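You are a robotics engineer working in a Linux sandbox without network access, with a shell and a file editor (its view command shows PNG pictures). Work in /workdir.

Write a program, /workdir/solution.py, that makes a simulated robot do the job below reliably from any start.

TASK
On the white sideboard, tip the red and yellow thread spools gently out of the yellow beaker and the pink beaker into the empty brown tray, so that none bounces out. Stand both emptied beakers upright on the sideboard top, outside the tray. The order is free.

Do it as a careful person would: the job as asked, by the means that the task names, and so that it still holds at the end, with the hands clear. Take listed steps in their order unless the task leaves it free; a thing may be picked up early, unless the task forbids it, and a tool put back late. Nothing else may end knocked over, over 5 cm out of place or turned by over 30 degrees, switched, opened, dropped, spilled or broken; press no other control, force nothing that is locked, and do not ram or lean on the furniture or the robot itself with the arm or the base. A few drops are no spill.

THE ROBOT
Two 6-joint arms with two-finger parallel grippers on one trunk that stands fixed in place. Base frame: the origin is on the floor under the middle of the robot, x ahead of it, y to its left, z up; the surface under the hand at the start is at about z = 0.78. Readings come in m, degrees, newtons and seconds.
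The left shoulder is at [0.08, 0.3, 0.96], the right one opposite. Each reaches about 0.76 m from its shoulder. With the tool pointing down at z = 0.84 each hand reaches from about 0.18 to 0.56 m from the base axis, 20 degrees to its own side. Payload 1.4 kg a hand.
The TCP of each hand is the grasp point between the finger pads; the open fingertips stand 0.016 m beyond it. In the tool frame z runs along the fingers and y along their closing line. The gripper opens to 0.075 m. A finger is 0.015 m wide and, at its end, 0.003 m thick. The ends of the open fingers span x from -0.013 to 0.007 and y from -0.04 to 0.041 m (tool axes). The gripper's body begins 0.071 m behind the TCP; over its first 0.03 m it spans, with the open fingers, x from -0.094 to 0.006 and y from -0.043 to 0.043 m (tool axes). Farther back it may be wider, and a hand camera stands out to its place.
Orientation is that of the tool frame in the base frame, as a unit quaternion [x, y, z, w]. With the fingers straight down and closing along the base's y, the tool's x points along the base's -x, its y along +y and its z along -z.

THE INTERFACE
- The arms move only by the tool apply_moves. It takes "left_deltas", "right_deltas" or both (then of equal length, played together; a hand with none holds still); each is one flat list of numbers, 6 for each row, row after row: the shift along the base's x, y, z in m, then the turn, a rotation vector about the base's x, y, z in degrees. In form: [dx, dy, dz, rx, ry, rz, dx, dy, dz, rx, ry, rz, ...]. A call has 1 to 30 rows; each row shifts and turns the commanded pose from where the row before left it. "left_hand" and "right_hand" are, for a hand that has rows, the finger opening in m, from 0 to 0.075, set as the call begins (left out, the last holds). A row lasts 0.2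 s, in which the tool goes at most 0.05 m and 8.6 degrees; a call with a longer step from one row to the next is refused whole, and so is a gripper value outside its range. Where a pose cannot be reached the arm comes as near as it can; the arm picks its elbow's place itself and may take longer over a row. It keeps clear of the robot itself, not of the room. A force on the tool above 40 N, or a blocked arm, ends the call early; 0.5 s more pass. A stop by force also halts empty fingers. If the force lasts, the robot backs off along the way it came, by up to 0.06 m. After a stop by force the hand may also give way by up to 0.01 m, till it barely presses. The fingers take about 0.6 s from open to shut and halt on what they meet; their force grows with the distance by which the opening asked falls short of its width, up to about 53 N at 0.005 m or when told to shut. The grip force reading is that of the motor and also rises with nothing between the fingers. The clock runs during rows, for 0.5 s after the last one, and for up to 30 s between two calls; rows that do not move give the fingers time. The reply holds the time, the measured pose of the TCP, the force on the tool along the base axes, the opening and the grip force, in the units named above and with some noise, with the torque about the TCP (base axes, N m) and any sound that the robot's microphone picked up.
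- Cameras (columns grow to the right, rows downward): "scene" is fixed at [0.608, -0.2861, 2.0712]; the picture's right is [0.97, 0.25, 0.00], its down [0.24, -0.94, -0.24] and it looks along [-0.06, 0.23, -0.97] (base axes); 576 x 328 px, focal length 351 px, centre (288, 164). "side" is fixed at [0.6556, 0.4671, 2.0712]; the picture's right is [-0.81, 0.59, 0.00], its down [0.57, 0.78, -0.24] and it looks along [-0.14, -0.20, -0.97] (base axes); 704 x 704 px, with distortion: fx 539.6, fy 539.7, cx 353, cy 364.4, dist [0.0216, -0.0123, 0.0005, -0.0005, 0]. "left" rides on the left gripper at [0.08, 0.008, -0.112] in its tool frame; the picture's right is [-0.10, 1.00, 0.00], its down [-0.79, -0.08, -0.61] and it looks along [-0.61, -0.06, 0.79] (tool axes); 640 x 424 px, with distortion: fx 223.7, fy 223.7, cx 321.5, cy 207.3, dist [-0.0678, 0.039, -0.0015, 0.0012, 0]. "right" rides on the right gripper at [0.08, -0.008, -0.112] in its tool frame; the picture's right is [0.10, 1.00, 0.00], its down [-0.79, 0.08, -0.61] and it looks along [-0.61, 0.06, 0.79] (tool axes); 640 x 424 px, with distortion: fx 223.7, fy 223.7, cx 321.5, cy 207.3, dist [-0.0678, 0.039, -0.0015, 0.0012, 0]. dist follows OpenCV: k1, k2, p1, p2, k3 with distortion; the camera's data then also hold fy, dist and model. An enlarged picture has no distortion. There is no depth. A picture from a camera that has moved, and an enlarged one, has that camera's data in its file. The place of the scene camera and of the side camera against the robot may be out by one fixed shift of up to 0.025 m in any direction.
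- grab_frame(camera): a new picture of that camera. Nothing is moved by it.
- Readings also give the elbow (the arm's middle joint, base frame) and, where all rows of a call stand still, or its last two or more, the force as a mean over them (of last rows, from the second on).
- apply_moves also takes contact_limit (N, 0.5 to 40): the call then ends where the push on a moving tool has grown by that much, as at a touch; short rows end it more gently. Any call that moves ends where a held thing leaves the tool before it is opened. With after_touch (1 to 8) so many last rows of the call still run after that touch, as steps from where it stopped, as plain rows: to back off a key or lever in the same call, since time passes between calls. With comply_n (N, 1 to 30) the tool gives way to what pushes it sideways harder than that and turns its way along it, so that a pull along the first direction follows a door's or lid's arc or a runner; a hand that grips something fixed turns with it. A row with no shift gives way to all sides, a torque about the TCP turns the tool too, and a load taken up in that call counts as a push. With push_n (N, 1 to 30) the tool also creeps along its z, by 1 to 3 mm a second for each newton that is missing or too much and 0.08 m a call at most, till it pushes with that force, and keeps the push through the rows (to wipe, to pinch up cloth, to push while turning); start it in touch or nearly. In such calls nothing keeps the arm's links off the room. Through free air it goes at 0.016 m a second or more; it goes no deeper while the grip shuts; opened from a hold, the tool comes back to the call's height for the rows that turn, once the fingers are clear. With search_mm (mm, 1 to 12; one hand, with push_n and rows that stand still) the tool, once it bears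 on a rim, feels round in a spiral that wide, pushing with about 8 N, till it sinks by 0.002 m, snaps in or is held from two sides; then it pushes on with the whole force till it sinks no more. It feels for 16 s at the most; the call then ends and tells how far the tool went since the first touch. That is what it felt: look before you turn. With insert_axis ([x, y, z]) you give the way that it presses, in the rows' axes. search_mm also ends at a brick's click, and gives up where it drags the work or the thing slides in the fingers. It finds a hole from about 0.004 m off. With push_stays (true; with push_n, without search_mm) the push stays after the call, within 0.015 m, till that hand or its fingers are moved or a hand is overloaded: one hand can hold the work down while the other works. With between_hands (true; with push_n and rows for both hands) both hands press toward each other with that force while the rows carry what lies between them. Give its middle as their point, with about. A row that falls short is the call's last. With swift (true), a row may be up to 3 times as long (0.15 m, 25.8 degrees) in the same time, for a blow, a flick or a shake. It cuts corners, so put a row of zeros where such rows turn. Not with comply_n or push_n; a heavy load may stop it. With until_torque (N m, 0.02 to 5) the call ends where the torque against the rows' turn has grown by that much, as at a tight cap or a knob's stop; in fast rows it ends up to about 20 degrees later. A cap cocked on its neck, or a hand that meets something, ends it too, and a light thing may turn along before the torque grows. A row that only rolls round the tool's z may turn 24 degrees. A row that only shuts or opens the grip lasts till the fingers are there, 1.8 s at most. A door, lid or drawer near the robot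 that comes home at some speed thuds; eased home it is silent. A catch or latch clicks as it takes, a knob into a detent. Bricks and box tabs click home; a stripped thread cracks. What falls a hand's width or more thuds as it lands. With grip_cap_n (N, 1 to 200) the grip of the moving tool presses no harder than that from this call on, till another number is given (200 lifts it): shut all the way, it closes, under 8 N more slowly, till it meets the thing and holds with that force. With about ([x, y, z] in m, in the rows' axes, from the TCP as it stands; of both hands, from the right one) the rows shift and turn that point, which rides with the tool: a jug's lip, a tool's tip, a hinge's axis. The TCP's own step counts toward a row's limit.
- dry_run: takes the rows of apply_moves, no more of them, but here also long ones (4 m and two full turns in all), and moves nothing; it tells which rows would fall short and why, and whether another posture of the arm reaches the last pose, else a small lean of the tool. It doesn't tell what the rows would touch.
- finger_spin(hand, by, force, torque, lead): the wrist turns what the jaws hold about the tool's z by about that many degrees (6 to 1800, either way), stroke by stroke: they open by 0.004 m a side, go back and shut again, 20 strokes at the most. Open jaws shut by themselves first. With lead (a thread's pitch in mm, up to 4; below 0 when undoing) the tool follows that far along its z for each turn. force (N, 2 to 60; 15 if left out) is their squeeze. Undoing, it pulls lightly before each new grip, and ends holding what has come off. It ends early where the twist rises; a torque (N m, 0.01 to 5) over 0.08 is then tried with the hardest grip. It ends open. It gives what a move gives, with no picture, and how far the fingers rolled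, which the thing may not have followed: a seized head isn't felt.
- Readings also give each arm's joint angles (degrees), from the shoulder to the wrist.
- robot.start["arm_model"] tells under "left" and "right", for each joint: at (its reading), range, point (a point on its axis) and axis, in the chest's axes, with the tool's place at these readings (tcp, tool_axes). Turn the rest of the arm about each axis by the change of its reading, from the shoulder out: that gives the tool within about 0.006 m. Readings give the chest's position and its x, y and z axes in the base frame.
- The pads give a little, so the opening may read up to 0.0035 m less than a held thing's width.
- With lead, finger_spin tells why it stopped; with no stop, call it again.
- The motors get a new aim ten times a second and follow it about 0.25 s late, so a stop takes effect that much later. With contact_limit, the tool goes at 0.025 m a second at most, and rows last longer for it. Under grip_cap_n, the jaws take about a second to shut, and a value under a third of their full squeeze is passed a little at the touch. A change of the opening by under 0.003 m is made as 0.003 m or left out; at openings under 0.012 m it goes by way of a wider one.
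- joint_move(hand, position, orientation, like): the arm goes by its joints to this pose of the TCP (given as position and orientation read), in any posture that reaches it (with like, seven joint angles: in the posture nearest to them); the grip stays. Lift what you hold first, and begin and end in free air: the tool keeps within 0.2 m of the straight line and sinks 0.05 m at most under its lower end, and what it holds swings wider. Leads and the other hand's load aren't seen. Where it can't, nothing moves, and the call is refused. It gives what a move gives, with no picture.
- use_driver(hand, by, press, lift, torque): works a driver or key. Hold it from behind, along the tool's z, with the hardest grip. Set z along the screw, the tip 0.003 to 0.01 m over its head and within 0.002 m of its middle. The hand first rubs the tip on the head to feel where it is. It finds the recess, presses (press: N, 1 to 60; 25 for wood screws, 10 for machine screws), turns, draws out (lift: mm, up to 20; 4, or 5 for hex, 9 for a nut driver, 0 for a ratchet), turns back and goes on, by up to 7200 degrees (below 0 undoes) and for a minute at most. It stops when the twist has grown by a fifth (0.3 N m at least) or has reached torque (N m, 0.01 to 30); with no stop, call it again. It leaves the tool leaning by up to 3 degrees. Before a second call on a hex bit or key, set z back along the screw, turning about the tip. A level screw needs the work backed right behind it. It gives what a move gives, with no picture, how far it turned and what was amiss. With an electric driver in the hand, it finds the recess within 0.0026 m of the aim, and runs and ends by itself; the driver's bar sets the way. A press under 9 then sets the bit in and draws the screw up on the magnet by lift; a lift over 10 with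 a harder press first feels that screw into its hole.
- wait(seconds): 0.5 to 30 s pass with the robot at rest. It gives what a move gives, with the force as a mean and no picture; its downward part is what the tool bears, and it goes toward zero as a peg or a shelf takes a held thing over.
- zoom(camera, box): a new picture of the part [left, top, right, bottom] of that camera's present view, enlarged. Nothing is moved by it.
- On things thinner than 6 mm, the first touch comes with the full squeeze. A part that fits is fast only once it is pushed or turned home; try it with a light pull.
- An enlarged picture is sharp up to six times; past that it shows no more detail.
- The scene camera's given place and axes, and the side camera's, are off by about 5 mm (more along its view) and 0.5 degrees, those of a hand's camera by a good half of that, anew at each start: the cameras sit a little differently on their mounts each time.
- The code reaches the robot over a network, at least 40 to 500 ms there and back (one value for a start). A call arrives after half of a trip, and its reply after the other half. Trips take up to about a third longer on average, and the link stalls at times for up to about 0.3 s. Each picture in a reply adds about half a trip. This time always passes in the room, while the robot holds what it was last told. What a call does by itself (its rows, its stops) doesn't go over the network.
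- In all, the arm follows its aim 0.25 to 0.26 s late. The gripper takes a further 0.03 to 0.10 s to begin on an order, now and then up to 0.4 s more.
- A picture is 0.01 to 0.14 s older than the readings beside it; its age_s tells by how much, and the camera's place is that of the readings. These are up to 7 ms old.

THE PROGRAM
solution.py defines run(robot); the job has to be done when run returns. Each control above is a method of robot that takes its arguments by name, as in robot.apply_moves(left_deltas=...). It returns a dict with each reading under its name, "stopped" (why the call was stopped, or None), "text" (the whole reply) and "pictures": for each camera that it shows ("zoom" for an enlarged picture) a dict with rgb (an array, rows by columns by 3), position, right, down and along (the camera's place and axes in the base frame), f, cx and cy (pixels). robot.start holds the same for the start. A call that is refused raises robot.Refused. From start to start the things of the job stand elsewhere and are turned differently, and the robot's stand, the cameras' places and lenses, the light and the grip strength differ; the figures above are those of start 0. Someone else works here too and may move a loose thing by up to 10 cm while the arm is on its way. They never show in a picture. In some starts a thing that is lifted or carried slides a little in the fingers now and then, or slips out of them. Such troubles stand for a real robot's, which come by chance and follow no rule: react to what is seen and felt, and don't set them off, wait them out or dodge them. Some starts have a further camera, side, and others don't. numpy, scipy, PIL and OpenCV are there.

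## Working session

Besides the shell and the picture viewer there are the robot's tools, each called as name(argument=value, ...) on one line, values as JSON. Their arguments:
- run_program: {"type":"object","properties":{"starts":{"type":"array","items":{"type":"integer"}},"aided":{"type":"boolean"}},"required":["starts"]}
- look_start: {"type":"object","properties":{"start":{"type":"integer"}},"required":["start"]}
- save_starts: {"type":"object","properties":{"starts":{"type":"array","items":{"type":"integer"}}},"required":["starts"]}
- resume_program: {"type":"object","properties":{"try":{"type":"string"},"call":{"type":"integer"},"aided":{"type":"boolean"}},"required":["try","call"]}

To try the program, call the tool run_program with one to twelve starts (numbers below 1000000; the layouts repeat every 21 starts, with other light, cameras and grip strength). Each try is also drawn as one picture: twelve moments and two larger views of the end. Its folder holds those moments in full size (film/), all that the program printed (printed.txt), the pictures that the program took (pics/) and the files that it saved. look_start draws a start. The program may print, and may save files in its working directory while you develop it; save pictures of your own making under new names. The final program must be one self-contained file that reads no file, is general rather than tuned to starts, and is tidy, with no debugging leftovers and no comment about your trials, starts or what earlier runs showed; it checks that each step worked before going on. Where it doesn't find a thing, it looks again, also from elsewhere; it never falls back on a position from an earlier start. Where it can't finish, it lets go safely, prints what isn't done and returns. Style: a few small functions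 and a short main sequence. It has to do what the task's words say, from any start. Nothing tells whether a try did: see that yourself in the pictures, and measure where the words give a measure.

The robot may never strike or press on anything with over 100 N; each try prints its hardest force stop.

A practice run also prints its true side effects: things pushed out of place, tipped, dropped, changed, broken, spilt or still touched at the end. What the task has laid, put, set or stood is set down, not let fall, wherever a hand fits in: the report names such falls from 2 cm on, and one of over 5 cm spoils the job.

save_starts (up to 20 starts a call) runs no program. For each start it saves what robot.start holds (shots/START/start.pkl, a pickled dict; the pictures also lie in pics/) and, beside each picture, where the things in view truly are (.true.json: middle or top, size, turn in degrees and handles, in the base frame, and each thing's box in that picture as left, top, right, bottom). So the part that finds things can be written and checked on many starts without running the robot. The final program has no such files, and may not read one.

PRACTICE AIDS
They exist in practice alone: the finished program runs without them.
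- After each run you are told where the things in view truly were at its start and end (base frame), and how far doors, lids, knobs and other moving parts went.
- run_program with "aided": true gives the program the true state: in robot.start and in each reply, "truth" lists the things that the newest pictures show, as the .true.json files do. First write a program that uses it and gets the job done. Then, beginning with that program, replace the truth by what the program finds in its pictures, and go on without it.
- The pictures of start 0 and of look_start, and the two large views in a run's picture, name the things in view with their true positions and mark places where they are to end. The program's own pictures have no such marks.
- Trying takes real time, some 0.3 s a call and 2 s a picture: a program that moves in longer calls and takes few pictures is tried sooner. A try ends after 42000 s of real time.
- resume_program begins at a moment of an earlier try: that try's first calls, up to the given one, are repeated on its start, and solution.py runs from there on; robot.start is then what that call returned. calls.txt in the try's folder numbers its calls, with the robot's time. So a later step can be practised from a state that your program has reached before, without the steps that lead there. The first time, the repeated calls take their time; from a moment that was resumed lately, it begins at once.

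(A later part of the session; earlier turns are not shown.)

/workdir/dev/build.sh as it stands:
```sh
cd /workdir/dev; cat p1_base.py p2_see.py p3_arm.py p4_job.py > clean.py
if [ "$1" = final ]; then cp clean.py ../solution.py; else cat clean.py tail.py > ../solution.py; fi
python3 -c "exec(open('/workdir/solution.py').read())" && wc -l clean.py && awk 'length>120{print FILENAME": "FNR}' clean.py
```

```bash
cd /workdir && cat dev/p4_job.py; cat dev/tail.py; cat dev/brief.py
```

```text
# The layout

class Layout:
    """Where the things are. The hands may see them a little shifted, as the cameras' places are not exact."""

    def __init__(self, robot, arms):
        self.robot, self.arms = robot, arms
        self.poses, self.homes, self.pours, self.arrived = {}, {}, Counter(), set()
        self.filled = self.changed = self.looks = self.earlier_looks = self.brown = None

    def fixed_views(self):
        area = np.vstack([level(TOP)[WORK_AREA], level(TOP + BEAKER_HEIGHT)[WORK_AREA]])
        for camera in ("scene", "side"):
            if camera in self.robot.start["pictures"]:
                yield View(self.robot, camera, area)

    def all_views(self):
        yield from self.fixed_views()
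        for arm in self.arms:
            for y in (0.0, arm.base[1]):
                arm.travel(arm.lookout(0.53, y), TOP + 0.12)
                yield arm.look()
            arm.park()

    def tray_in(self, view):
        """The tray's pose, or None, and the closest view of it that this camera gives."""
        tray = find(view, TRAY, WORK_AREA)
        if tray is None or view.camera in ("left", "right"):
            return tray, view
        near = View(self.robot, view.camera, placed(tray, TRAY.shape * [1.2, 1.3, 2]))
        closer = best_fit(near, TRAY, [tray], (0.01, 0.01, *view.doubt, 3))
        return tray if closer is None else closer, near

    def note_tray(self, view, tray):
        """Keeps the tray's pose and the part of its floor that something covers."""
        opening = view.mask(placed(tray, slab(TRAY_SIZE - TRAY_WALL, 0, 0.01) + UP * TRAY_HEIGHT / 2))
        bare = view.likeness(TRAY.colour) * opening
        low, high = (view.at(bare, level(tray[2, 3] + height)) < 0.5 for height in (-0.012, 0.004))
        floor = footprint(placed(tray, slab(TRAY_SIZE - 0.03, 0, 0.01)))
        self.poses[TRAY] = resting(TRAY, *tray[:2, 3], turn("Z", heading_of(tray[:3, 0])))
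        self.filled = ndimage.binary_opening(low & high & floor, np.ones((4, 4)))

    def tray_moved(self):
        """Whether brown has come up beside the tray since the survey; an arm in the way can only hide some."""
        view = next(self.fixed_views()).hiding(self.bodies(0.01))
        new = view.at((view.likeness(TRAY.colour) - self.brown) * ~view.hidden, level(TOP + TRAY_HEIGHT / 2)) > 0.6
        return ndimage.binary_opening(new & (self.tray_depth() > -0.08), np.ones((3, 3))).sum() > 25

    def follow_tray(self):
        """Finds the tray anew if it has been moved, without moving an arm."""
        if self.tray_moved():
            tray, near = self.tray_in(next(self.fixed_views()))
            if tray is None:
                raise Trouble("the tray is no longer where it was")
            self.poses = {thing: pose for thing, pose in self.poses.items() if not self.in_tray(thing)}
            self.note_tray(near, tray)

    def bodies(self, margin, without=None):
        return [placed(pose, thing.swollen(margin)) for thing, pose in self.poses.items() if thing is not without]

    def note_changes(self, view):
        """Keeps where the sideboard has changed since the last spool arrived: the next one can only be there."""
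        self.looks = view.at(view.tones, level(TOP + SPOOL_RADIUS))
        self.earlier_looks = self.looks if self.earlier_looks is None else self.earlier_looks
        change = ndimage.uniform_filter(norm(self.looks - self.earlier_looks, axis=-1), 3)
        self.changed = WORK_AREA & (distance_from(change > 1.5) < 0.013)
        self.brown = view.likeness(TRAY.colour)

    def note_things(self, view):
        """Adds what a view shows of the things that have not been found yet."""
        tray, near = self.tray_in(view)
        if tray is not None and TRAY not in self.poses:
            self.note_tray(near, tray)
        if TRAY not in self.poses:
            return
        tray = self.poses[TRAY] if tray is None else tray
        offset, inside = shift(*(self.poses[TRAY] - tray)[:2, 3]), footprint(placed(tray, TRAY.shape))
        changed = self.changed[cells(placed(offset, level(TOP)))]
        searches = [(beaker, beaker, *where, TOP) for beaker in BEAKERS
                    for where in ((view, WORK_AREA & ~inside), (near, inside))]
        searches += [(spool, spool, *where, TOP) for spool in SPOOLS
                     for where in ((near, changed & inside), (view, changed & ~inside))]
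        searches += [(spool, SPOOL_END, near, changed & inside, TOP + THREAD_LENGTH) for spool in SPOOLS]
        for thing, sign, shown, region, floor in searches:
            if not self.accounted_for(thing):
                known = [placed(inv(offset), body) for body in self.bodies(0.008, without=TRAY)]
                pose = find(shown.hiding(known), sign, region, floor)
                if pose is not None:
                    self.poses[thing] = shift(z=(TOP - floor) / 2) @ offset @ pose

    def survey(self):
        """Finds everything anew, from one viewpoint after another till nothing is missing."""
        for arm in self.arms:
            arm.park()
        self.poses = {}
        for view in self.all_views():
            if view.camera == "scene":
                self.note_changes(view)
            self.note_things(view)
            if all(map(self.accounted_for, [TRAY, *BEAKERS, *map(SPOOL_OF.get, self.pours)])):
                break
        for arm in self.arms:
            arm.park()
        for beaker in BEAKERS:
            if self.standing(beaker) or (beaker in self.poses and beaker not in self.homes):
                self.homes[beaker] = self.poses[beaker][:2, 3]
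        for spool in filter(self.in_tray, SPOOLS):
            self.arrived.add(spool)
            self.earlier_looks = self.looks

    def arm_for(self, thing):
        """The arm nearest to a thing, or to the place where it belongs."""
        place = self.homes.get(thing, self.poses[thing][:2, 3])
        return min(self.arms, key=lambda arm: norm(place - arm.base[:2]))

    def accounted_for(self, thing):
        return thing in self.poses or thing in self.arrived

    def in_tray(self, thing):
        return thing in self.poses and self.tray_depth()[cells(self.poses[thing][:3, 3])] > 0

    def standing(self, beaker):
        return beaker in self.poses and upright(self.poses[beaker]) and not self.in_tray(beaker)

    def tray_depth(self):
        """How far each cell lies within the tray's outline."""
        local = placed(inv(self.poses[TRAY]), level(TOP))[..., :2]
        return (TRAY_SIZE / 2 - np.abs(local)).min(-1)

    def heights(self, without, margin=0.0):
        """The height of what stands on each cell or within a margin of it, leaving one thing out."""
        depth, filled = self.tray_depth(), self.filled
        if without in self.poses:
            filled = filled & (distance_from(footprint(placed(self.poses[without], without.shape))) > 0.015)
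        heights = TOP + np.select([depth < 0, depth < TRAY_WALL, filled], [0, TRAY_HEIGHT, 0.03], TRAY_FLOOR)
        for thing, pose in self.poses.items():
            if thing not in (TRAY, without):
                points = placed(pose, thing.swollen(0.004))
                heights = np.maximum(heights, footprint(points) * (points[:, 2].max() + TRAY_FLOOR))
        size = 2 * round(margin / CELL) + 1
        return cv2.dilate(heights, cv2.getStructuringElement(cv2.MORPH_ELLIPSE, (size, size)))

    def surroundings(self):
        """Heights that allow for the robot's trunk, and for other things anywhere off the arms' ways to the beakers."""
        ends = np.array([*self.homes.values(), *(arm.base[:2] for arm in self.arms)])
        return TOP + np.where(GRID[..., 0] < TRUNK_FRONT, 0.2, 0.15 * (distance_from(footprint(ends)) > 0.13))

    def free_spot(self, beaker, room):
        """The place near a beaker's own that best leaves this much room round its middle."""
        away = GRID - self.homes[beaker]
        shortfall = np.maximum(room - distance_from(self.heights(beaker) > TOP), 0)
        cost = norm(away, axis=-1) + 3 * shortfall + (away[..., 0] < -0.01)
        return GRID.reshape(-1, 2)[cost.argmin()]


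# Taking and putting

def hand_costs(arm, layout, thing, hands, offset=np.eye(4)):
    """How poor each pose of the hand is for taking or leaving a thing; infinite where it can't be used."""
    ways = hands[..., None, :, :] @ shift(z=[0, -0.045, -0.09])
    slack = arm.slack(offset @ ways).min(-1)
    tight = [clearance(ways, np.vstack([HAND, BETWEEN_FINGERS]), layout.heights(thing, margin)).min(-1) < 0.003
             for margin in (0.004, 0.016, 0.032)]
    astray = np.maximum(-clearance(ways, HAND, layout.surroundings()).min(-1), 0)
    costs = (np.abs(arm.angles(hands)[..., 4]) / 60 + 4 * np.abs(hands[..., 2, 1]) + 30 * astray
             + np.maximum(15 - slack, 0) / 10 + 0.7 * tight[1] + 0.35 * tight[2])
    return np.where((slack < 2) | tight[0], np.inf, costs)


def cheapest(costs, what):
    if not np.isfinite(costs).any():
        raise Trouble(f"there is no way to {what}")
    return np.unravel_index(costs.argmin(), costs.shape)


def spun(pose):
    """A round thing's pose, turned all the way about its own axis in steps."""
    return pose @ turn("Z", np.arange(0, 360, 10))


def examine(arm, layout, thing):
    """Looks at a thing from close by, if need be from several sides; gives its pose as the hand sees it."""
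    expected = layout.poses[thing][:2, 3]
    for aside in (0, 40, -40):
        arm.travel(arm.lookout(*expected, aside), TOP + 0.12)
        seen = find(arm.look(), thing, norm(GRID - expected, axis=-1) < 0.09)
        if seen is not None and norm(seen[:2, 3] - expected) < 0.06:
            return seen
    raise Trouble(f"the {thing.name} is no longer where it was")


def grip_costs(arm, layout, thing, seen, grips):
    """How poor each grip is from each side of a thing, and how much is in the camera's way there."""
    there = resting(thing, *layout.poses[thing][:2, 3], shift(*-seen[:3, 3]) @ seen,
                    TOP + TRAY_FLOOR * layout.in_tray(thing))
    hands = spun(there)[:, None] @ grips
    low = np.maximum(TOP + 0.15 - (hands @ arm.mount)[..., 2, 3], 0) * layout.in_tray(thing)
    sight = np.linspace(0, arm.mount[:3, 3] - 0.09 * UP, 10)[1:]
    blind = clearance(hands, sight, layout.heights(thing, 0.012)) < 0
    return hand_costs(arm, layout, thing, hands, seen @ inv(there)) + 30 * low + 2 * blind


class Load:
    """A thing in the hand, at the pose held in the tool frame.

    The offsets lead from the layout to the hand's view: one where the thing was taken, one over the tray.
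    """

    def __init__(self, arm, thing, held, offset):
        self.arm, self.thing, self.held, self.offset, self.tray_offset = arm, thing, held, offset, np.eye(4)

    def check(self):
        """Sees how the thing sits in the fingers now."""
        view = self.arm.look()
        slides, pivots = combinations([0, -0.018, 0.018], [0, -15, 15])
        guesses = self.arm.pose @ turn("Y", pivots) @ self.held @ shift(z=slides)
        seen = best_fit(view, self.thing, guesses, (0.01, 0.01, 0.01, 8, 8, 8), inertia=0.3)
        if seen is not None:
            self.held = inv(self.arm.pose) @ seen
        elif not self.arm.holding():
            raise Trouble(f"the {self.thing.name} has slipped out of the hand")

    def points(self):
        """The hand's points and the thing's, in the tool frame."""
        first, last = np.split(self.thing.shape[::2], 2)
        return np.vstack([HAND, placed(self.held, np.vstack(np.linspace(first, last, 4)))])

    def carrying_heights(self, layout):
        return layout.heights(self.thing, 0.035).clip(TOP + TRAY_HEIGHT) + 0.025

    def carry(self, layout, goal):
        self.arm.travel(goal, self.carrying_heights(layout), self.points())


def take(arm, layout, thing, seen, grips):
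    """Closes in on a thing by sight, grips it and lifts it."""
    spin, choice = cheapest(grip_costs(arm, layout, thing, seen, grips), f"grip the {thing.name}")
    seen, grip = spun(seen)[spin], grips[choice]
    arm.travel(shift(z=0.02 if thing in BEAKERS else 0.05) @ seen @ grip @ shift(z=-0.09))
    for back, tolerance in ((0.055, 0.045), (0.0, 0.018), (0.0, 0.018)):
        spread = tolerance * np.linspace(-0.6, 0.6, 5)
        guesses = shift(*combinations(spread, spread)) @ seen
        last, seen = seen, best_fit(arm.look(), thing, guesses, (0.01, 0.01, 0.01, 4, 4, 4 if upright(seen) else 10))
        if seen is None or not close(seen, last, tolerance, 25):
            raise Trouble(f"the {thing.name} has moved as the hand came near")
        arm.glide([seen @ grip @ shift(z=-back)] * (2 if back else 1))
    if not close(arm.pose, seen @ grip, 0.012, 10):
        raise Trouble(f"the hand has not reached the {thing.name}")
    arm.grip()
    if arm.width < 0.015:
        raise Trouble(f"the fingers missed the {thing.name}")
    load = Load(arm, thing, inv(arm.pose) @ seen, shift(*(seen - layout.poses[thing])[:3, 3]))
    arm.lift()
    load.check()
    return load


def put(layout, load, targets, costs=0.0):
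    """Sets the load down in the best of the target poses and lets go."""
    arm = load.arm

    def hand_above(height):
        hands = targets @ inv(load.held)
        scraping = np.maximum(TOP + 0.016 - placed(hands, CAMERA)[..., 2].min(-1), 0)
        total = hand_costs(arm, layout, load.thing, hands, load.offset) + 100 * scraping + arm.journey(hands) / 100
        return shift(z=height) @ load.offset @ hands[cheapest(total + costs, f"set the {load.thing.name} down")]

    load.carry(layout, hand_above(0.07))
    load.check()
    arm.glide([hand_above(0.045), hand_above(0.024)])
    arm.lower(0.06)
    arm.release()


def stand(layout, load):
    """Stands a beaker up at its own place; if it has slid in the fingers, it may have to land leaning a little."""
    layout.follow_tray()
    spot = layout.free_spot(load.thing, RIM_RADIUS + 0.04)
    headings, leans = combinations(np.arange(0, 360, 10), np.arange(-12, 21, 4))
    put(layout, load, resting(load.thing, *spot, turn("ZY", headings, leans)), np.abs(leans) / 10)


# Pouring

# The beaker's tilt at each stage of a pour, and how likely the spool is to slide out there.
TILTS = np.array([80, 88, 97, 104, 110, 116, 122, 128, 134, 141])
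EXITS = np.array([0, 0, 0.05, 0.1, 0.2, 0.3, 0.2, 0.08, 0.05, 0.02])
USUAL_STAGES = 8  # the steeper ones are for a spool that has stayed in


def lane_costs(layout, beaker, lips, headings):
    """How short of bare tray floor a spool would be that leaves the lip at each place in each direction."""
    depth, heights = layout.tray_depth(), layout.heights(beaker)
    gaps = distance_from((heights > TOP + 0.01) & (depth > TRAY_WALL))
    ways = turn("Z", headings)[:, :2, 0]
    lane = cells(lips[:, None, None] + ways[:, None] * np.array([0, 0.02, 0.04, 0.06])[:, None])
    return np.maximum(0.035 - gaps[lane].min(-1), 0) + np.maximum(0.045 - depth[lane].min(-1), 0)


def plan_pour(layout, load, near):
    """The hand's poses for the stages that it reaches, tipping where the lip comes lowest over bare floor."""
< truncated lines 303-307 >
...ID[::3, ::3][layout.tray_depth()[::3, ::3] > 0.03]
    slack = arm.slack(load.tray_offset @ shift(*lips.T, TOP + 0.05)[:, None] @ about_lip[:, 6])
    costs = np.where(slack > 0, 1.5 * lane_costs(layout, load.thing, lips, headings) + 1e-4 * np.abs(rolls), np.inf)
    place, way = np.unravel_index(np.argsort(costs, axis=None)[:4000], costs.shape)
    hands = shift(*lips[place].T, TOP)[:, None] @ about_lip[way]
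    heights = np.maximum(layout.heights(load.thing, 0.012), (TOP + TRAY_HEIGHT) * (layout.tray_depth() < 0))
    lifts = 0.01 - np.minimum(clearance(hands, load.points(), heights),
                              clearance(hands, HAND, np.maximum(heights, TOP + TRAY_FLOOR + 2 * SPOOL_RADIUS)))
    lifts[:, 0] = 0.003 - clearance(hands[:, 0], load.points(), load.carrying_heights(layout))
    lifts[:, 1] = np.maximum(lifts[:, 1], (lifts[:, 0] + lifts[:, 2]) / 2)
    hands = load.tray_offset @ shift(z=lifts) @ hands
    slack = np.minimum.accumulate(arm.slack(hands), axis=1)
    stages = len(TILTS) if layout.pours[load.thing] else USUAL_STAGES
    usual_slack = slack[:, USUAL_STAGES - 1]
    costs = (costs[place, way] + np.where(slack > 1, lifts, 0.25) @ EXITS
             + 0.001 * np.maximum(8 - slack[:, stages - 1], 0) + 1.5e-4 * arm.journey(hands[:, 0], near))
    best = cheapest(np.where(usual_slack > 1, costs, np.inf), f"tip the {load.thing.name} over the tray")
    return hands[best][slack[best] > 1][:stages]


def overview(arm, tray, hand):
    """A pose above the start of a pour, in much the same posture, from which the tray's rim is well in sight."""
    x, y, tilts = combinations(np.linspace(-0.09, 0.09, 7), np.linspace(-0.09, 0.09, 7), np.arange(-30, 31, 10))
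    poses = shift(x, y, 0.08) @ hand @ turn("Y", tilts)
    corners = placed(tray, TRAY.shape[-16::4])
    hidden = 1 - arm.in_sight(poses, np.vstack(np.linspace(corners, np.roll(corners, 1, 0), 12, endpoint=False)))
    costs = np.maximum(hidden, 0.25) + norm(arm.angles(poses) - arm.angles(hand), axis=-1) / 200
    return poses[cheapest(np.where(arm.slack(poses) > 2, costs, np.inf), "look at the tray")]


def sight_tray(arm, layout, beaker):
    """Looks at the tray with the empty hand, from above the place of the pour.

    Gives the pour's first pose, and the offset that leads from the layout to the hand's view in that posture.
    """
    load, expected = Load(arm, beaker, inv(SIDE_GRIP), np.eye(4)), layout.poses[TRAY]
    start = plan_pour(layout, load, arm.lookout(*layout.poses[beaker][:2, 3]))[0]
    for _ in range(3):
        arm.travel(overview(arm, expected, start), TOP + 0.12)
        seen = best_fit(arm.look(), TRAY, [expected], (0.02, 0.02, 0.01, 3, 3, 3), 0.6, pivot=arm.pose[:3, 3])
        if seen is None or not close(seen, expected, 0.065, 12):
            raise Trouble("the tray is no longer where it was")
        load.tray_offset = seen @ inv(expected)
        last, start = start, plan_pour(layout, load, start)[0]
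        if close(start, last, 0.06, 25):
            break
    return start, load.tray_offset


def pour(layout, load, start):
    """Tips the beaker slowly, with its lip low over the tray's floor, and rights it again."""
    arm = load.arm
    hands = plan_pour(layout, load, start)
    for _ in range(3):
        load.carry(layout, hands[0])
        load.check()
        hands = plan_pour(layout, load, arm.command)
        if close(hands[0], arm.command, 0.05, 25):
            break
    if layout.tray_moved():
        raise Trouble("the tray has been moved")
    arm.glide(hands[:3])
    for stage in range(3, len(hands)):
        arm.glide([hands[stage]], step=0.006, spin_step=1.0)
        if arm.pose[2, 3] > hands[stage][2, 3] + 0.007:
            hands[stage:] = shift(z=0.02) @ hands[stage:]
    layout.pours[load.thing] += 1
    arm.follow([*shift(z=0.03) @ hands[:1:-2], hands[0]], step=0.012, spin_step=4.0)


# The steps of the job

def empty(arm, layout, beaker):
    """Tips a beaker out over the tray and stands it back."""
    start, tray_offset = sight_tray(arm, layout, beaker)
    seen = examine(arm, layout, beaker)
    if not upright(seen):
        return raise_fallen(arm, layout, beaker, seen)
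    load = take(arm, layout, beaker, seen, SIDE_GRIP[None])
    lifted, load.tray_offset = arm.command, tray_offset
    try:
        pour(layout, load, start)
    finally:
        if arm.holding():
            load.carry(layout, lifted)
            stand(layout, load)


def raise_fallen(arm, layout, beaker, seen=None):
    """Stands a beaker up, or first lays it down again so that the hand can."""
    seen = examine(arm, layout, beaker) if seen is None else seen
    spot = layout.free_spot(beaker, 0.09)
    standing = spun(resting(beaker, *spot, np.eye(4)))[:, None] @ BEAKER_GRIPS
    direct = hand_costs(arm, layout, beaker, standing).min(0) < 2
    costs = np.where(direct, grip_costs(arm, layout, beaker, seen, BEAKER_GRIPS), np.inf)
    if costs.min() < 3.5 or upright(seen):
        return stand(layout, take(arm, layout, beaker, seen, BEAKER_GRIPS[direct]))
    load = take(arm, layout, beaker, seen, BEAKER_GRIPS)
    targets = resting(beaker, *spot, turn("ZYZ", np.arange(0, 360, 15)[:, None], LYING, np.arange(-30, 31, 10)))
    next_costs = hand_costs(arm, layout, beaker, targets[:, :, None] @ BEAKER_GRIPS[direct]).min((1, 2))
    facing = np.abs((heading_of(targets[..., :3, 2]) - arm.heading_to(targets)) % 360 - 180)
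    put(layout, load, targets, 2 * np.minimum(next_costs, 4)[:, None] + facing / 60)


def gather(arm, layout, spool):
    """Lays a spool that has fallen out of a beaker into the tray."""
    seen = examine(arm, layout, spool)
    load = take(arm, layout, spool, seen, SPOOL_GRIPS)
    layout.follow_tray()
    room = distance_from((layout.heights(spool) > TOP + 0.01) | (layout.tray_depth() < 0))[::3, ::3]
    headings, spins = combinations(np.arange(0, 360, 20), [-30, 0, 30])
    rests = turn("ZYZ", headings, 90 * round(np.arccos(seen[2, 2].clip(-1, 1)) / (np.pi / 2)), spins)
    x, y = GRID[::3, ::3][room > 0.03].T[..., None]
    put(layout, load, resting(spool, x, y, rests, TOP + TRAY_FLOOR), -40 * room[room > 0.03][:, None])


def let_go(arm):
    """After trouble: sets down what the hand still holds, and takes the hand clear."""
    for move in (lambda: arm.holding() and arm.lower(0.2), arm.release, arm.lift, arm.park):
        try:
            if not arm.parked():
                move()
        except (Trouble, arm.robot.Refused) as trouble:
            print(trouble)


def next_step(layout, tries):
    """The most pressing step that is still worth a try, or None. A beaker whose spool is missing is tipped again."""
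    if TRAY not in layout.poses:
        return None
    steps = [(raise_fallen, beaker) for beaker in BEAKERS if beaker in layout.poses and not layout.standing(beaker)]
    steps += [(gather, spool) for spool in SPOOLS if spool in layout.poses and not layout.in_tray(spool)]
    steps += [(empty, beaker) for beaker, spool in SPOOL_OF.items()
              if layout.standing(beaker) and layout.pours[beaker] < (1 if layout.accounted_for(spool) else 3)]
    return next((step for step in steps if tries[step] < 6), None)


def report(layout):
    undone = [f"the {TRAY.name} was not found"] if TRAY not in layout.poses else (
        [f"the {spool.name} was not seen in the tray" for spool in SPOOLS if spool not in layout.arrived]
        + [f"the {beaker.name} was not seen standing beside it" for beaker in BEAKERS if not layout.standing(beaker)])
    print("Not done: " + "; ".join(undone) if undone else "Done: both spools are in the tray, both beakers stand.")


def run(robot):
    arms = [Arm(robot, side) for side in ("left", "right")]
    layout, tries = Layout(robot, arms), Counter()
    for _ in range(MOST_STEPS):
        try:
            layout.survey()
            if (chosen := next_step(layout, tries)) is None:
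                break
            tries[chosen] += 1
            step, thing = chosen
            step(layout.arm_for(thing), layout, thing)
        except (Trouble, robot.Refused) as trouble:
            print(trouble)
            for arm in arms:
                let_go(arm)
    report(layout)


# ---- development log (not part of the final program)
import pickle as _pk, time as _time, traceback as _tb, sys as _sys
_LOG, _TXT, _ST = [], [], {}
def _say(*a): _TXT.append(' '.join(str(x) for x in a))
def _r(v, k=1000): return (np.asarray(v) * k).round().astype(int).tolist()
def _things(r):
    t = r.get('truth'); return t['things'] if isinstance(t, dict) else t
class _Robot:
    def __init__(s, r): s.r, s.start, s.n, s.Refused = r, r.start, 0, r.Refused
    def zoom(s, **k):
        r = s.r.zoom(**k); s.n += 1
        _LOG.append(dict(cam=k['camera'], pic=r['pictures']['zoom'], truth=_things(r), tag=_sys._getframe(2).f_code.co_name + '/' + _sys._getframe(3).f_code.co_name, fits=[], call=s.n))
        r['pictures']['zoom']['id'] = len(_LOG) - 1
        return r
    def apply_moves(s, **k):
        r = s.r.apply_moves(**k); s.n += 1
        if r['stopped']: _say('  STOP call', s.n, r['stopped'])
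        if 'short by' in r['text']: _say('  STOP SHORT call', s.n, [l for l in r['text'].split('\n') if 'short by' in l])
        _ST['reply'] = r
        hands = [r[x + '_position'] for x in ('left', 'right')]; th = [t for t in _things(r) or [] if 'centre' in t and 'spool' not in t['name']]
        now = {(t['name'], t['centre'][1] > 0.03 and 'beaker' in t['name']): t['centre'] for t in th}
        for key, c in now.items():
            free = 'beaker' not in key[0] or min(norm(np.subtract(c, p)) for p in hands) > 0.05
            if free and key in _ST.setdefault('seen', {}) and norm(np.subtract(c, _ST['seen'][key])) > 0.0025: _say('  MOVED call', s.n, key[0], _r(np.subtract(c, _ST['seen'][key])))
            if free: _ST['seen'][key] = c
            else: _ST['seen'] = {k: v for k, v in _ST.get('seen', {}).items() if 'beaker' not in k[0]}
        return r
_fit0, _best0 = fit, best_fit
def fit(*a):
    r = _fit0(*a); v, l, th = a[:3]
    _ST['sc'].append(r[1] + (mouth_agreement(v, l, th, r[0]) if th in BEAKERS else flange_agreement(v, l, r[0]) if th in SPOOLS else 0)); return r
def best_fit(view, thing, *a, **k):
    _ST['sc'] = []; p = _best0(view, thing, *a, **k); e = _LOG[view.picture['id']]; sc = max(_ST['sc'], default=0)
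    e['fits'].append((thing.name, p, sc)); out = ''
    if p is not None:
        out = f"{_r(p[:3, 3])} tilt {np.degrees(np.arccos(np.clip(p[2, 2], -1, 1))):.0f}"
        ts = [t for t in e['truth'] or [] if thing.name.replace('spool end', 'a spool').split()[1] in t['name']]
        if ts:
            t = min(ts, key=lambda t: norm(p[:3, 3] - t['centre'])); out += f" err {_r(p[:3, 3] - t['centre'])} true tilt {t['tilt']}"
    if p is not None or sc > 0.45 or 'spool' not in thing.name: _say(f"  #{view.picture['id']} c{e['call']} {e['cam']} {e['tag']} {thing.name} {sc:.2f}", out)
    return p
def _wrap(name):
    f = globals()[name]
    def g(*a, **k):
        _say(name, *[x.name for x in a if isinstance(x, Thing)], 'c', _ST['robot'].n)
        try: return f(*a, **k)
        except Trouble as e: _say('  TROUBLE in', name, e); raise
    globals()[name] = g
for _n in ('empty', 'sight_tray', 'raise_fallen', 'gather', 'take', 'pour', 'put', 'let_go'): _wrap(_n)
_plan0, _lower0, _glide0, _check0 = plan_pour, Arm.lower, Arm.glide, Load.check
def plan_pour(layout, load, near):
    h = _plan0(layout, load, near); b = inv(load.tray_offset) @ h @ load.held
    low = placed(b, load.thing.shape[32:])[..., 2].min(-1) - TOP; _ST['plan'] = (h, inv(layout.poses[TRAY]) @ b)
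    _say('  plan at', _r(b[5, :2, 3]), 'head', round(heading_of(b[5, :3, 2])), 'lip', _r(low[3:]), 'slack', round(load.arm.slack(h).min())); return h
def _lower(s, d):
    z, c = s.pose[2, 3], s.command[2, 3]; _lower0(s, d); r = _ST['reply']
    _say('  lowered', _r(z - s.pose[2, 3]), 'force', r[s.side + '_force'], 'w', s.width)
def _glide(s, poses, **k):
    out = []
    for p in poses:
        _glide0(s, [p], **k); out.append(','.join(map(str, _r((s.pose - p)[:3, 3]))))
        th = _things(_ST['reply'])
        if k and th:
            h, rel = _ST['plan']; i = np.abs(h[:, :3, :3] - p[:3, :3]).sum((1, 2)).argmin()
            b = min([t for t in th if 'beaker' in t['name']], key=lambda t: norm(p[:3, 3] - t['centre'])); tr = [t for t in th if 'tray' in t['name']]
            sp = sorted([t for t in th if 'spool' in t['name']], key=lambda t: norm(np.subtract(b['centre'], t['centre'])))
            if tr: want = min([(shift(*tr[0]['centre']) @ turn('Z', tr[0]['yaw'] + a) @ rel[i])[:3, 3] for a in (0, 180)], key=lambda w: norm(w - b['centre']))
            return _say('  tip', TILTS[i], 'true', b['tilt'], 'lag', out[0], 'off', _r(b['centre'] - want) if tr else '', 'spool', (_r(norm(np.subtract(b['centre'], sp[0]['centre']))), sp[0]['tilt']) if sp else '', 'f', _ST['reply'][s.side + '_force'])
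    _say('  glide', *out)
def _check(s):
    _check0(s); d = SIDE_GRIP @ s.held
    _say('  held', _r(d[:3, 3]), _r(np.degrees(np.arcsin(np.clip(d[:2, 2], -1, 1))), 1), 'w', s.arm.width)
Arm.lower, Arm.glide, Load.check = _lower, _glide, _check
_run0 = run
def run(robot):
    _ST['robot'] = _Robot(robot)
    try: _run0(_ST['robot'])
    except Exception: _say(_tb.format_exc()); print('CRASH', _TXT[-1][-300:])
    open('log.txt', 'w').write('\n'.join(_TXT) + '\n'); _pk.dump(_LOG, open('log.pkl', 'wb'))
import sys,re,glob,os
for d in sorted(glob.glob(f'/workdir/runs/{sys.argv[1]}_start*'),key=lambda d:int(d.split('start')[1])):
    t=open(d+'/log.txt').read(); steps=re.findall(r'^(empty|raise_fallen|gather) (\w+)',t,re.M)
    low=re.findall(r'lowered (-?\d+)',t); hv=len(re.findall(r'look/all_views brown',t))
    tr=[m[0] for m in re.findall(r'look/sight_tray brown tray (\S+) (?:.*err (\[.*\]))?',t)]
    ps=[]
    for p in re.split(r'^pour c',t,flags=re.M)[1:]:
        p=re.split(r'^(?:put|empty|let_go)',p,flags=re.M)[0]; lips=re.findall(r'lip (\[.*?\])',p)
        tips=re.findall(r'tip (\d+) true (\d+) lag \S+,(-?\d+) off (\[.*\])? spool (?:\((\d+), (\d+)\))?',p)
        if not tips: ps.append(f'lip{eval(lips[-1])[2]}' if lips else '-'); continue
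        k=next((i for i,x in enumerate(tips) if not x[4] or int(x[4])>48),None); j=-1 if k is None else k
        ps.append(f"{'STUCK' if k is None else 'out'}{tips[j][1]}@{eval(lips[-1])[j]} off{tips[2][3].replace(' ','')} lag{max(int(x[2]) for x in tips)}")
    ck=re.findall(r'fixed_views/check_tray brown tray (\S+)',t)
    print(os.path.basename(d)[9:],' '.join(a[0]+b[0].upper() for a,b in steps),'|',' ; '.join(ps),'| low',','.join(low),'tray',','.join(tr),'ck',min(ck,default=''),f'hand{hv}' if hv else '')
    for l in t.splitlines():
        if re.search('MOVED|Traceback|Error|left the tool',l) and 'sticky' not in l or re.search('TROUBLE in (empty|raise|gather)',l): print('    ',l.strip()[:110])
```

```bash
cd /workdir && sh dev/build.sh && ls runs | tail -5 && sed -n 300,310p dev/p4_job.py
```

```text
1016 clean.py
021_start43
021_start45
021_start47
021_start50
021_start51

def plan_pour(layout, load, near):
    """The hand's poses for the stages that it reaches, tipping where the lip comes lowest over bare floor."""
    arm = load.arm
    headings, rolls = combinations(np.arange(0, 360, 10), np.arange(-40, 41, 10))
    about_lip = (turn("Z", headings)[:, None] @ turn("Y", TILTS) @ shift(-RIM_RADIUS, 0, -BEAKER_HEIGHT / 2)
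                 @ turn("Z", rolls)[:, None] @ inv(load.held))
    lips = GRID[::3, ::3][layout.tray_depth()[::3, ::3] > 0.03]
    slack = arm.slack(load.tray_offset @ shift(*lips.T, TOP + 0.05)[:, None] @ about_lip[:, 6])
    costs = np.where(slack > 0, 1.5 * lane_costs(layout, load.thing, lips, headings) + 1e-4 * np.abs(rolls), np.inf)
    place, way = np.unravel_index(np.argsort(costs, axis=None)[:4000], costs.shape)
```

run_program(starts=[36,37,40,42,44,46,48,49], aided=true)

```text
start 36: the program ran to its end; ended at 210 s after 93 calls; force stops 0; side effects: none; picture: runs/022_start36/film.png
truly, at the start (base frame, m): plastic beaker middle [0.52, -0.3, 0.823], turned 0.0 degrees; catch-all tray middle [0.541, -0.044, 0.8], turned 94.0 degrees; thread spool middle [0.52, -0.3, 0.809], turned 0.0 degrees; sideboard top top [0.652, -0.005, 0.78], turned -90.0 degrees; plastic beaker middle [0.52, 0.2, 0.823], turned 0.0 degrees; thread spool middle [0.52, 0.2, 0.809], turned 0.0 degrees; hand sanitiser bottle middle [0.41, -0.545, 0.83], turned -60.0 degrees; toothbrush middle [0.451, 0.36, 0.787], turned -30.0 degrees; hand wipes pack middle [0.505, 0.47, 0.85], turned -15.0 degrees; baby wipes pack middle [0.505, 0.47, 0.807], turned 160.0 degrees; baby oil bottle middle [0.6, -0.52, 0.868], turned 0.0 degrees; ballpoint pen middle [0.45, 0.587, 0.784], turned 5.0 degrees; cotton pads pack middle [0.695, 0.412, 0.825], turned -5.0 degrees; sticky notes pack middle [0.497, -0.007, 0.795], turned -176.0 degrees; carved money toad middle [0.735, 0.3, 0.845], turned 0.0 degrees; tape roll middle [0.71, 0.1, 0.792], turned 0.0 degrees
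truly, at the end (base frame, m): plastic beaker middle [0.527, -0.3, 0.823], turned 1.0 degrees; catch-all tray middle [0.541, -0.044, 0.8], turned 94.0 degrees; thread spool middle [0.51, -0.093, 0.809], turned -96.0 degrees; sideboard top top [0.652, -0.005, 0.78], turned -90.0 degrees; plastic beaker middle [0.534, 0.198, 0.823], turned -7.0 degrees; thread spool middle [0.499, 0.059, 0.809], turned 167.0 degrees; hand sanitiser bottle middle [0.41, -0.545, 0.83], turned -60.0 degrees; ballpoint pen middle [0.45, 0.587, 0.784], turned 5.0 degrees; hand wipes pack middle [0.505, 0.47, 0.85], turned -15.0 degrees; toothbrush middle [0.451, 0.36, 0.787], turned -30.0 degrees; baby wipes pack middle [0.505, 0.47, 0.807], turned 160.0 degrees
truly, parts that move: sideboard near door turns from 0 (shut) to 100 (open) degrees: 0 at the start, 0 to 0 on the way, 0 at the end; sideboard top drawer slides from 0 (shut) to 363 (open) mm: 0 at the start, 0 to 0 on the way, 0 at the end
Done: both spools are in the tray, both beakers stand.

start 37: the program ran to its end; ended at 324 s after 145 calls; force stops 0; side effects: none; picture: runs/022_start37/film.png
truly, at the start (base frame, m): plastic beaker middle [0.52, -0.3, 0.823], turned 0.0 degrees; catch-all tray middle [0.501, -0.071, 0.8], turned 95.0 degrees; thread spool middle [0.52, -0.3, 0.809], turned 0.0 degrees; sideboard top top [0.652, -0.005, 0.78], turned -90.0 degrees; plastic beaker middle [0.52, 0.2, 0.823], turned 0.0 degrees; thread spool middle [0.52, 0.2, 0.809], turned 0.0 degrees; hand sanitiser bottle middle [0.41, -0.545, 0.83], turned -60.0 degrees; toothbrush middle [0.451, 0.36, 0.787], turned -30.0 degrees; hand wipes pack middle [0.505, 0.47, 0.85], turned -15.0 degrees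; baby wipes pack middle [0.505, 0.47, 0.807], turned 160.0 degrees; baby oil bottle middle [0.6, -0.52, 0.868], turned 0.0 degrees; ballpoint pen middle [0.45, 0.587, 0.784], turned 5.0 degrees; cotton pads pack middle [0.695, 0.412, 0.825], turned -5.0 degrees; carved money toad middle [0.735, 0.3, 0.845], turned 0.0 degrees; sticky notes pack middle [0.456, -0.035, 0.795], turned -175.0 degrees; tape roll middle [0.71, 0.1, 0.792], turned 0.0 degrees
truly, at the end (base frame, m): plastic beaker middle [0.527, -0.3, 0.823], turned 1.0 degrees; catch-all tray middle [0.5, -0.071, 0.8], turned 95.0 degrees; thread spool middle [0.487, -0.191, 0.798], turned -179.0 degrees; sideboard top top [0.652, -0.005, 0.78], turned -90.0 degrees; plastic beaker middle [0.535, 0.198, 0.823], turned -10.0 degrees; thread spool middle [0.552, -0.105, 0.798], turned 107.0 degrees; hand sanitiser bottle middle [0.41, -0.545, 0.83], turned -60.0 degrees; ballpoint pen middle [0.45, 0.587, 0.784], turned 5.0 degrees; hand wipes pack middle [0.505, 0.47, 0.85], turned -15.0 degrees; toothbrush middle [0.451, 0.36, 0.787], turned -30.0 degrees; baby wipes pack middle [0.505, 0.47, 0.807], turned 160.0 degrees
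truly, parts that move: sideboard near door turns from 0 (shut) to 100 (open) degrees: 0 at the start, 0 to 0 on the way, 0 at the end; sideboard top drawer slides from 0 (shut) to 363 (open) mm: 0 at the start, 0 to 0 on the way, 0 at the end; sideboard second drawer slides from 0 (shut) to 363 (open) mm: 0 at the start, 0 to 0 on the way, 0 at the end
Done: both spools are in the tray, both beakers stand.

start 40: the program ran to its end; ended at 208 s after 90 calls; force stops 0; side effects: none; picture: runs/022_start40/film.png
truly, at the start (base frame, m): plastic beaker middle [0.52, -0.25, 0.823], turned 0.0 degrees; catch-all tray middle [0.58, -0.086, 0.8], turned 1.0 degrees; thread spool middle [0.52, -0.25, 0.809], turned 0.0 degrees; sideboard top top [0.652, 0.045, 0.78], turned -90.0 degrees; plastic beaker middle [0.52, 0.25, 0.823], turned 0.0 degrees; thread spool middle [0.52, 0.25, 0.809], turned 0.0 degrees; toothbrush middle [0.451, 0.41, 0.787], turned -30.0 degrees; hand sanitiser bottle middle [0.41, -0.495, 0.83], turned -60.0 degrees; hand wipes pack middle [0.505, 0.52, 0.85], turned -15.0 degrees; baby wipes pack middle [0.505, 0.52, 0.807], turned 160.0 degrees; baby oil bottle middle [0.6, -0.47, 0.868], turned 0.0 degrees; cotton pads pack middle [0.695, 0.462, 0.825], turned -5.0 degrees; carved money toad middle [0.735, 0.35, 0.845], turned 0.0 degrees; sticky notes pack middle [0.619, -0.043, 0.795], turned 91.0 degrees; ballpoint pen middle [0.45, 0.637, 0.784], turned 5.0 degrees; tape roll middle [0.71, 0.15, 0.792], turned 0.0 degrees
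truly, at the end (base frame, m): plastic beaker middle [0.535, -0.259, 0.823], turned 0.0 degrees; catch-all tray middle [0.58, -0.086, 0.8], turned 1.0 degrees; thread spool middle [0.467, -0.098, 0.798], turned 37.0 degrees; sideboard top top [0.652, 0.045, 0.78], turned -90.0 degrees; plastic beaker middle [0.527, 0.248, 0.823], turned 0.0 degrees; thread spool middle [0.474, -0.021, 0.798], turned -62.0 degrees; hand sanitiser bottle middle [0.41, -0.495, 0.83], turned -60.0 degrees; ballpoint pen middle [0.45, 0.637, 0.784], turned 5.0 degrees; hand wipes pack middle [0.505, 0.52, 0.85], turned -15.0 degrees; toothbrush middle [0.451, 0.41, 0.787], turned -30.0 degrees
truly, parts that move: sideboard near door turns from 0 (shut) to 100 (open) degrees: 0 at the start, 0 to 0 on the way, 0 at the end; sideboard top drawer slides from 0 (shut) to 363 (open) mm: 0 at the start, 0 to 0 on the way, 0 at the end; sideboard second drawer slides from 0 (shut) to 363 (open) mm: 0 at the start, 0 to 0 on the way, 0 at the end
Done: both spools are in the tray, both beakers stand.

start 42: the program ran to its end; ended at 210 s after 90 calls; force stops 0; side effects: none; picture: runs/022_start42/film.png
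truly, at the start (base frame, m): plastic beaker middle [0.52, -0.2, 0.823], turned 0.0 degrees; catch-all tray middle [0.475, 0.098, 0.8], turned -93.0 degrees; thread spool middle [0.52, -0.2, 0.809], turned 0.0 degrees; sideboard top top [0.652, 0.095, 0.78], turned -90.0 degrees; plastic beaker middle [0.52, 0.3, 0.823], turned 0.0 degrees; thread spool middle [0.52, 0.3, 0.809], turned 0.0 degrees; hand sanitiser bottle middle [0.41, -0.445, 0.83], turned -60.0 degrees; toothbrush middle [0.451, 0.46, 0.787], turned -30.0 degrees; baby oil bottle middle [0.6, -0.42, 0.868], turned 0.0 degrees; sticky notes pack middle [0.515, 0.056, 0.795], turned -3.0 degrees; hand wipes pack middle [0.505, 0.57, 0.85], turned -15.0 degrees; baby wipes pack middle [0.505, 0.57, 0.807], turned 160.0 degrees; tape roll middle [0.71, 0.2, 0.792], turned 0.0 degrees; carved money toad middle [0.735, 0.4, 0.845], turned 0.0 degrees; card wallet case middle [0.73, -0.42, 0.791], turned 0.0 degrees; cotton pads pack middle [0.695, 0.512, 0.825], turned -5.0 degrees
truly, at the end (base frame, m): plastic beaker middle [0.536, -0.197, 0.823], turned -1.0 degrees; catch-all tray middle [0.475, 0.098, 0.8], turned -93.0 degrees; thread spool middle [0.441, 0.035, 0.798], turned -161.0 degrees; sideboard top top [0.652, 0.095, 0.78], turned -90.0 degrees; plastic beaker middle [0.529, 0.317, 0.823], turned 0.0 degrees; thread spool middle [0.435, 0.197, 0.798], turned 106.0 degrees; hand sanitiser bottle middle [0.41, -0.445, 0.83], turned -60.0 degrees; toothbrush middle [0.451, 0.46, 0.787], turned -30.0 degrees; ballpoint pen middle [0.45, 0.687, 0.784], turned 5.0 degrees; hand wipes pack middle [0.505, 0.57, 0.85], turned -15.0 degrees; baby wipes pack middle [0.505, 0.57, 0.807],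 turned 160.0 degrees
truly, parts that move: sideboard near door turns from 0 (shut) to 100 (open) degrees: 0 at the start, 0 to 0 on the way, 0 at the end; sideboard top drawer slides from 0 (shut) to 363 (open) mm: 0 at the start, 0 to 0 on the way, 0 at the end; sideboard second drawer slides from 0 (shut) to 363 (open) mm: 0 at the start, 0 to 0 on the way, 0 at the end
Done: both spools are in the tray, both beakers stand.

start 44: the program ran to its end; ended at 189 s after 88 calls; force stops 0; side effects: none; picture: runs/022_start44/film.png
truly, at the start (base frame, m): plastic beaker middle [0.57, -0.3, 0.823], turned 0.0 degrees; catch-all tray middle [0.563, -0.041, 0.8], turned 80.0 degrees; thread spool middle [0.57, -0.3, 0.809], turned 0.0 degrees; sideboard top top [0.702, -0.005, 0.78], turned -90.0 degrees; plastic beaker middle [0.57, 0.2, 0.823], turned 0.0 degrees; thread spool middle [0.57, 0.2, 0.809], turned 0.0 degrees; toothbrush middle [0.501, 0.36, 0.787], turned -30.0 degrees; hand sanitiser bottle middle [0.46, -0.545, 0.83], turned -60.0 degrees; hand wipes pack middle [0.555, 0.47, 0.85], turned -15.0 degrees; baby wipes pack middle [0.555, 0.47, 0.807], turned 160.0 degrees; ballpoint pen middle [0.5, 0.587, 0.784], turned 5.0 degrees; sticky notes pack middle [0.528, 0.005, 0.795], turned 170.0 degrees; baby oil bottle middle [0.65, -0.52, 0.868], turned 0.0 degrees; cotton pads pack middle [0.745, 0.412, 0.825], turned -5.0 degrees; carved money toad middle [0.785, 0.3, 0.845], turned 0.0 degrees; sideboard far door middle [0.453, 0.405, 0.48], turned to 0.0 degrees (shut 0.0, open 100.0)
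truly, at the end (base frame, m): plastic beaker middle [0.584, -0.3, 0.823], turned 5.0 degrees; catch-all tray middle [0.562, -0.041, 0.8], turned 80.0 degrees; thread spool middle [0.515, -0.157, 0.812], turned 151.0 degrees; sideboard top top [0.702, -0.005, 0.78], turned -90.0 degrees; plastic beaker middle [0.577, 0.201, 0.823], turned -4.0 degrees; thread spool middle [0.644, -0.047, 0.798], turned 171.0 degrees; hand sanitiser bottle middle [0.46, -0.545, 0.83], turned -60.0 degrees
truly, parts that move: sideboard far door turns from 0 (shut) to 100 (open) degrees: 0 at the start, 0 to 0 on the way, 0 at the end; sideboard top drawer slides from 0 (shut) to 363 (open) mm: 0 at the start, 0 to 0 on the way, 0 at the end; sideboard near door turns from 0 (shut) to 100 (open) degrees: 0 at the start, 0 to 0 on the way, 0 at the end; sideboard second drawer slides from 0 (shut) to 363 (open) mm: 0 at the start, 0 to 0 on the way, 0 at the end
Done: both spools are in the tray, both beakers stand.

start 46: the program ran to its end; ended at 204 s after 91 calls; force stops 0; side effects: none; picture: runs/022_start46/film.png
truly, at the start (base frame, m): plastic beaker middle [0.47, -0.25, 0.823], turned 0.0 degrees; catch-all tray middle [0.468, -0.038, 0.8], turned -97.0 degrees; thread spool middle [0.47, -0.25, 0.809], turned 0.0 degrees; sideboard top top [0.602, 0.045, 0.78], turned -90.0 degrees; plastic beaker middle [0.47, 0.25, 0.823], turned 0.0 degrees; thread spool middle [0.47, 0.25, 0.809], turned 0.0 degrees; toothbrush middle [0.401, 0.41, 0.787], turned -30.0 degrees; hand sanitiser bottle middle [0.36, -0.495, 0.83], turned -60.0 degrees; baby oil bottle middle [0.55, -0.47, 0.868], turned 0.0 degrees; hand wipes pack middle [0.455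, 0.52, 0.85], turned -15.0 degrees; baby wipes pack middle [0.455, 0.52, 0.807], turned 160.0 degrees; sticky notes pack middle [0.505, -0.083, 0.795], turned -7.0 degrees; carved money toad middle [0.685, 0.35, 0.845], turned 0.0 degrees; cotton pads pack middle [0.645, 0.462, 0.825], turned -5.0 degrees; tape roll middle [0.66, 0.15, 0.792], turned 0.0 degrees; card wallet case middle [0.68, -0.47, 0.791], turned 0.0 degrees
truly, at the end (base frame, m): plastic beaker middle [0.485, -0.257, 0.823], turned -41.0 degrees; catch-all tray middle [0.468, -0.038, 0.8], turned -97.0 degrees; thread spool middle [0.458, -0.145, 0.798], turned 27.0 degrees; sideboard top top [0.602, 0.045, 0.78], turned -90.0 degrees; plastic beaker middle [0.47, 0.253, 0.823], turned -13.0 degrees; thread spool middle [0.485, 0.005, 0.809], turned 86.0 degrees; hand sanitiser bottle middle [0.36, -0.495, 0.83], turned -60.0 degrees; ballpoint pen middle [0.4, 0.637, 0.784], turned 5.0 degrees; hand wipes pack middle [0.455, 0.52, 0.85], turned -15.0 degrees; toothbrush middle [0.401, 0.41, 0.787], turned -30.0 degrees; baby wipes pack middle [0.455, 0.52, 0.807], turned 160.0 degrees
truly, parts that move: sideboard near door turns from 0 (shut) to 100 (open) degrees: 0 at the start, 0 to 0 on the way, 0 at the end; sideboard top drawer slides from 0 (shut) to 363 (open) mm: 0 at the start, 0 to 0 on the way, 0 at the end; sideboard second drawer slides from 0 (shut) to 363 (open) mm: 0 at the start, 0 to 0 on the way, 0 at the end
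Done: both spools are in the tray, both beakers stand.

start 48: the program ran to its end; ended at 192 s after 87 calls; force stops 0; side effects: none; picture: runs/022_start48/film.png
truly, at the start (base frame, m): plastic beaker middle [0.57, -0.3, 0.823], turned 0.0 degrees; catch-all tray middle [0.551, -0.067, 0.8], turned 77.0 degrees; thread spool middle [0.57, -0.3, 0.809], turned 0.0 degrees; sideboard top top [0.702, -0.005, 0.78], turned -90.0 degrees; plastic beaker middle [0.57, 0.2, 0.823], turned 0.0 degrees; thread spool middle [0.57, 0.2, 0.809], turned 0.0 degrees; toothbrush middle [0.501, 0.36, 0.787], turned -30.0 degrees; hand sanitiser bottle middle [0.46, -0.545, 0.83], turned -60.0 degrees; hand wipes pack middle [0.555, 0.47, 0.85], turned -15.0 degrees; baby wipes pack middle [0.555, 0.47, 0.807], turned 160.0 degrees; ballpoint pen middle [0.5, 0.587, 0.784], turned 5.0 degrees; baby oil bottle middle [0.65, -0.52, 0.868], turned 0.0 degrees; sticky notes pack middle [0.519, -0.018, 0.795], turned 167.0 degrees; cotton pads pack middle [0.745, 0.412, 0.825], turned -5.0 degrees; carved money toad middle [0.785, 0.3, 0.845], turned 0.0 degrees; sideboard far door middle [0.453, 0.405, 0.48], turned to 0.0 degrees (shut 0.0, open 100.0)
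truly, at the end (base frame, m): plastic beaker middle [0.584, -0.302, 0.823], turned -5.0 degrees; catch-all tray middle [0.551, -0.067, 0.8], turned 77.0 degrees; thread spool middle [0.526, -0.173, 0.809], turned 135.0 degrees; sideboard top top [0.702, -0.005, 0.78], turned -90.0 degrees; plastic beaker middle [0.571, 0.199, 0.823], turned -5.0 degrees; thread spool middle [0.594, -0.165, 0.798], turned -64.0 degrees; hand sanitiser bottle middle [0.46, -0.545, 0.83], turned -60.0 degrees; ballpoint pen middle [0.5, 0.587, 0.784], turned 5.0 degrees
truly, parts that move: sideboard far door turns from 0 (shut) to 100 (open) degrees: 0 at the start, 0 to 0 on the way, 0 at the end; sideboard top drawer slides from 0 (shut) to 363 (open) mm: 0 at the start, 0 to 0 on the way, 0 at the end; sideboard near door turns from 0 (shut) to 100 (open) degrees: 0 at the start, 0 to 0 on the way, 0 at the end; sideboard second drawer slides from 0 (shut) to 363 (open) mm: 0 at the start, 0 to 0 on the way, 0 at the end
Done: both spools are in the tray, both beakers stand.

start 49: the program ran to its end; ended at 188 s after 87 calls; force stops 0; side effects: none; picture: runs/022_start49/film.png
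truly, at the start (base frame, m): plastic beaker middle [0.52, -0.3, 0.823], turned 0.0 degrees; catch-all tray middle [0.511, -0.037, 0.8], turned 88.0 degrees; thread spool middle [0.52, -0.3, 0.809], turned 0.0 degrees; sideboard top top [0.652, -0.005, 0.78], turned -90.0 degrees; plastic beaker middle [0.52, 0.2, 0.823], turned 0.0 degrees; thread spool middle [0.52, 0.2, 0.809], turned 0.0 degrees; hand sanitiser bottle middle [0.41, -0.545, 0.83], turned -60.0 degrees; toothbrush middle [0.451, 0.36, 0.787], turned -30.0 degrees; hand wipes pack middle [0.505, 0.47, 0.85], turned -15.0 degrees; baby wipes pack middle [0.505, 0.47, 0.807], turned 160.0 degrees; baby oil bottle middle [0.6, -0.52, 0.868], turned 0.0 degrees; ballpoint pen middle [0.45, 0.587, 0.784], turned 5.0 degrees; sticky notes pack middle [0.47, 0.004, 0.795], turned 178.0 degrees; cotton pads pack middle [0.695, 0.412, 0.825], turned -5.0 degrees; carved money toad middle [0.735, 0.3, 0.845], turned 0.0 degrees; tape roll middle [0.71, 0.1, 0.792], turned 0.0 degrees
truly, at the end (base frame, m): plastic beaker middle [0.535, -0.298, 0.823], turned 1.0 degrees; catch-all tray middle [0.511, -0.037, 0.8], turned 88.0 degrees; thread spool middle [0.559, -0.15, 0.809], turned 145.0 degrees; sideboard top top [0.652, -0.005, 0.78], turned -90.0 degrees; plastic beaker middle [0.525, 0.198, 0.823], turned 1.0 degrees; thread spool middle [0.487, -0.07, 0.809], turned -146.0 degrees; hand sanitiser bottle middle [0.41, -0.545, 0.83], turned -60.0 degrees; ballpoint pen middle [0.45, 0.587, 0.784], turned 5.0 degrees
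truly, parts that move: sideboard near door turns from 0 (shut) to 100 (open) degrees: 0 at the start, 0 to 0 on the way, 0 at the end; sideboard top drawer slides from 0 (shut) to 363 (open) mm: 0 at the start, 0 to 0 on the way, 0 at the end; sideboard second drawer slides from 0 (shut) to 363 (open) mm: 0 at the start, 0 to 0 on the way, 0 at the end
Done: both spools are in the tray, both beakers stand.
```

```bash
cd /workdir && python3 dev/brief.py 022
```

```text
36 eP eY | out115@81 off[7,-4,6] lag2 ; out115@46 off[1,-11,-7] lag4 | low 31,23 tray 1.00,0.99 ck  
37 eP eP eY | STUCK125@87 off[20,5,-20] lag-1 ; out118@51 off[4,0,0] lag7 ; out113@46 off[6,5,1] lag0 | low 23,26,23 tray 0.80,0.99,0.97 ck  hand4
40 eP eY | out98@36 off[-4,0,-4] lag5 ; out115@34 off[12,0,24] lag7 | low 27,27 tray 1.01,0.97 ck  
42 eP eY | out113@32 off[-8,-4,1] lag2 ; out112@50 off[2,1,-3] lag3 | low 24,22 tray 0.96,0.99 ck  
44 eP eY | out114@57 off[-4,-6,-6] lag3 ; out115@55 off[-4,-4,0] lag5 | low 26,22 tray 0.91,0.94 ck  
46 eP eY | out112@32 off[11,1,-6] lag6 ; out118@50 off[3,-4,-3] lag1 | low 25,20 tray 0.96,0.99 ck  
48 eP eY | out117@62 off[0,3,-7] lag1 ; out120@54 off[5,3,-1] lag4 | low 23,25 tray 0.94,1.00 ck  
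49 eP eY | out109@44 off[-20,7,-6] lag4 ; out114@46 off[2,3,-2] lag6 | low 26,26 tray 0.99,1.00 ck  
```

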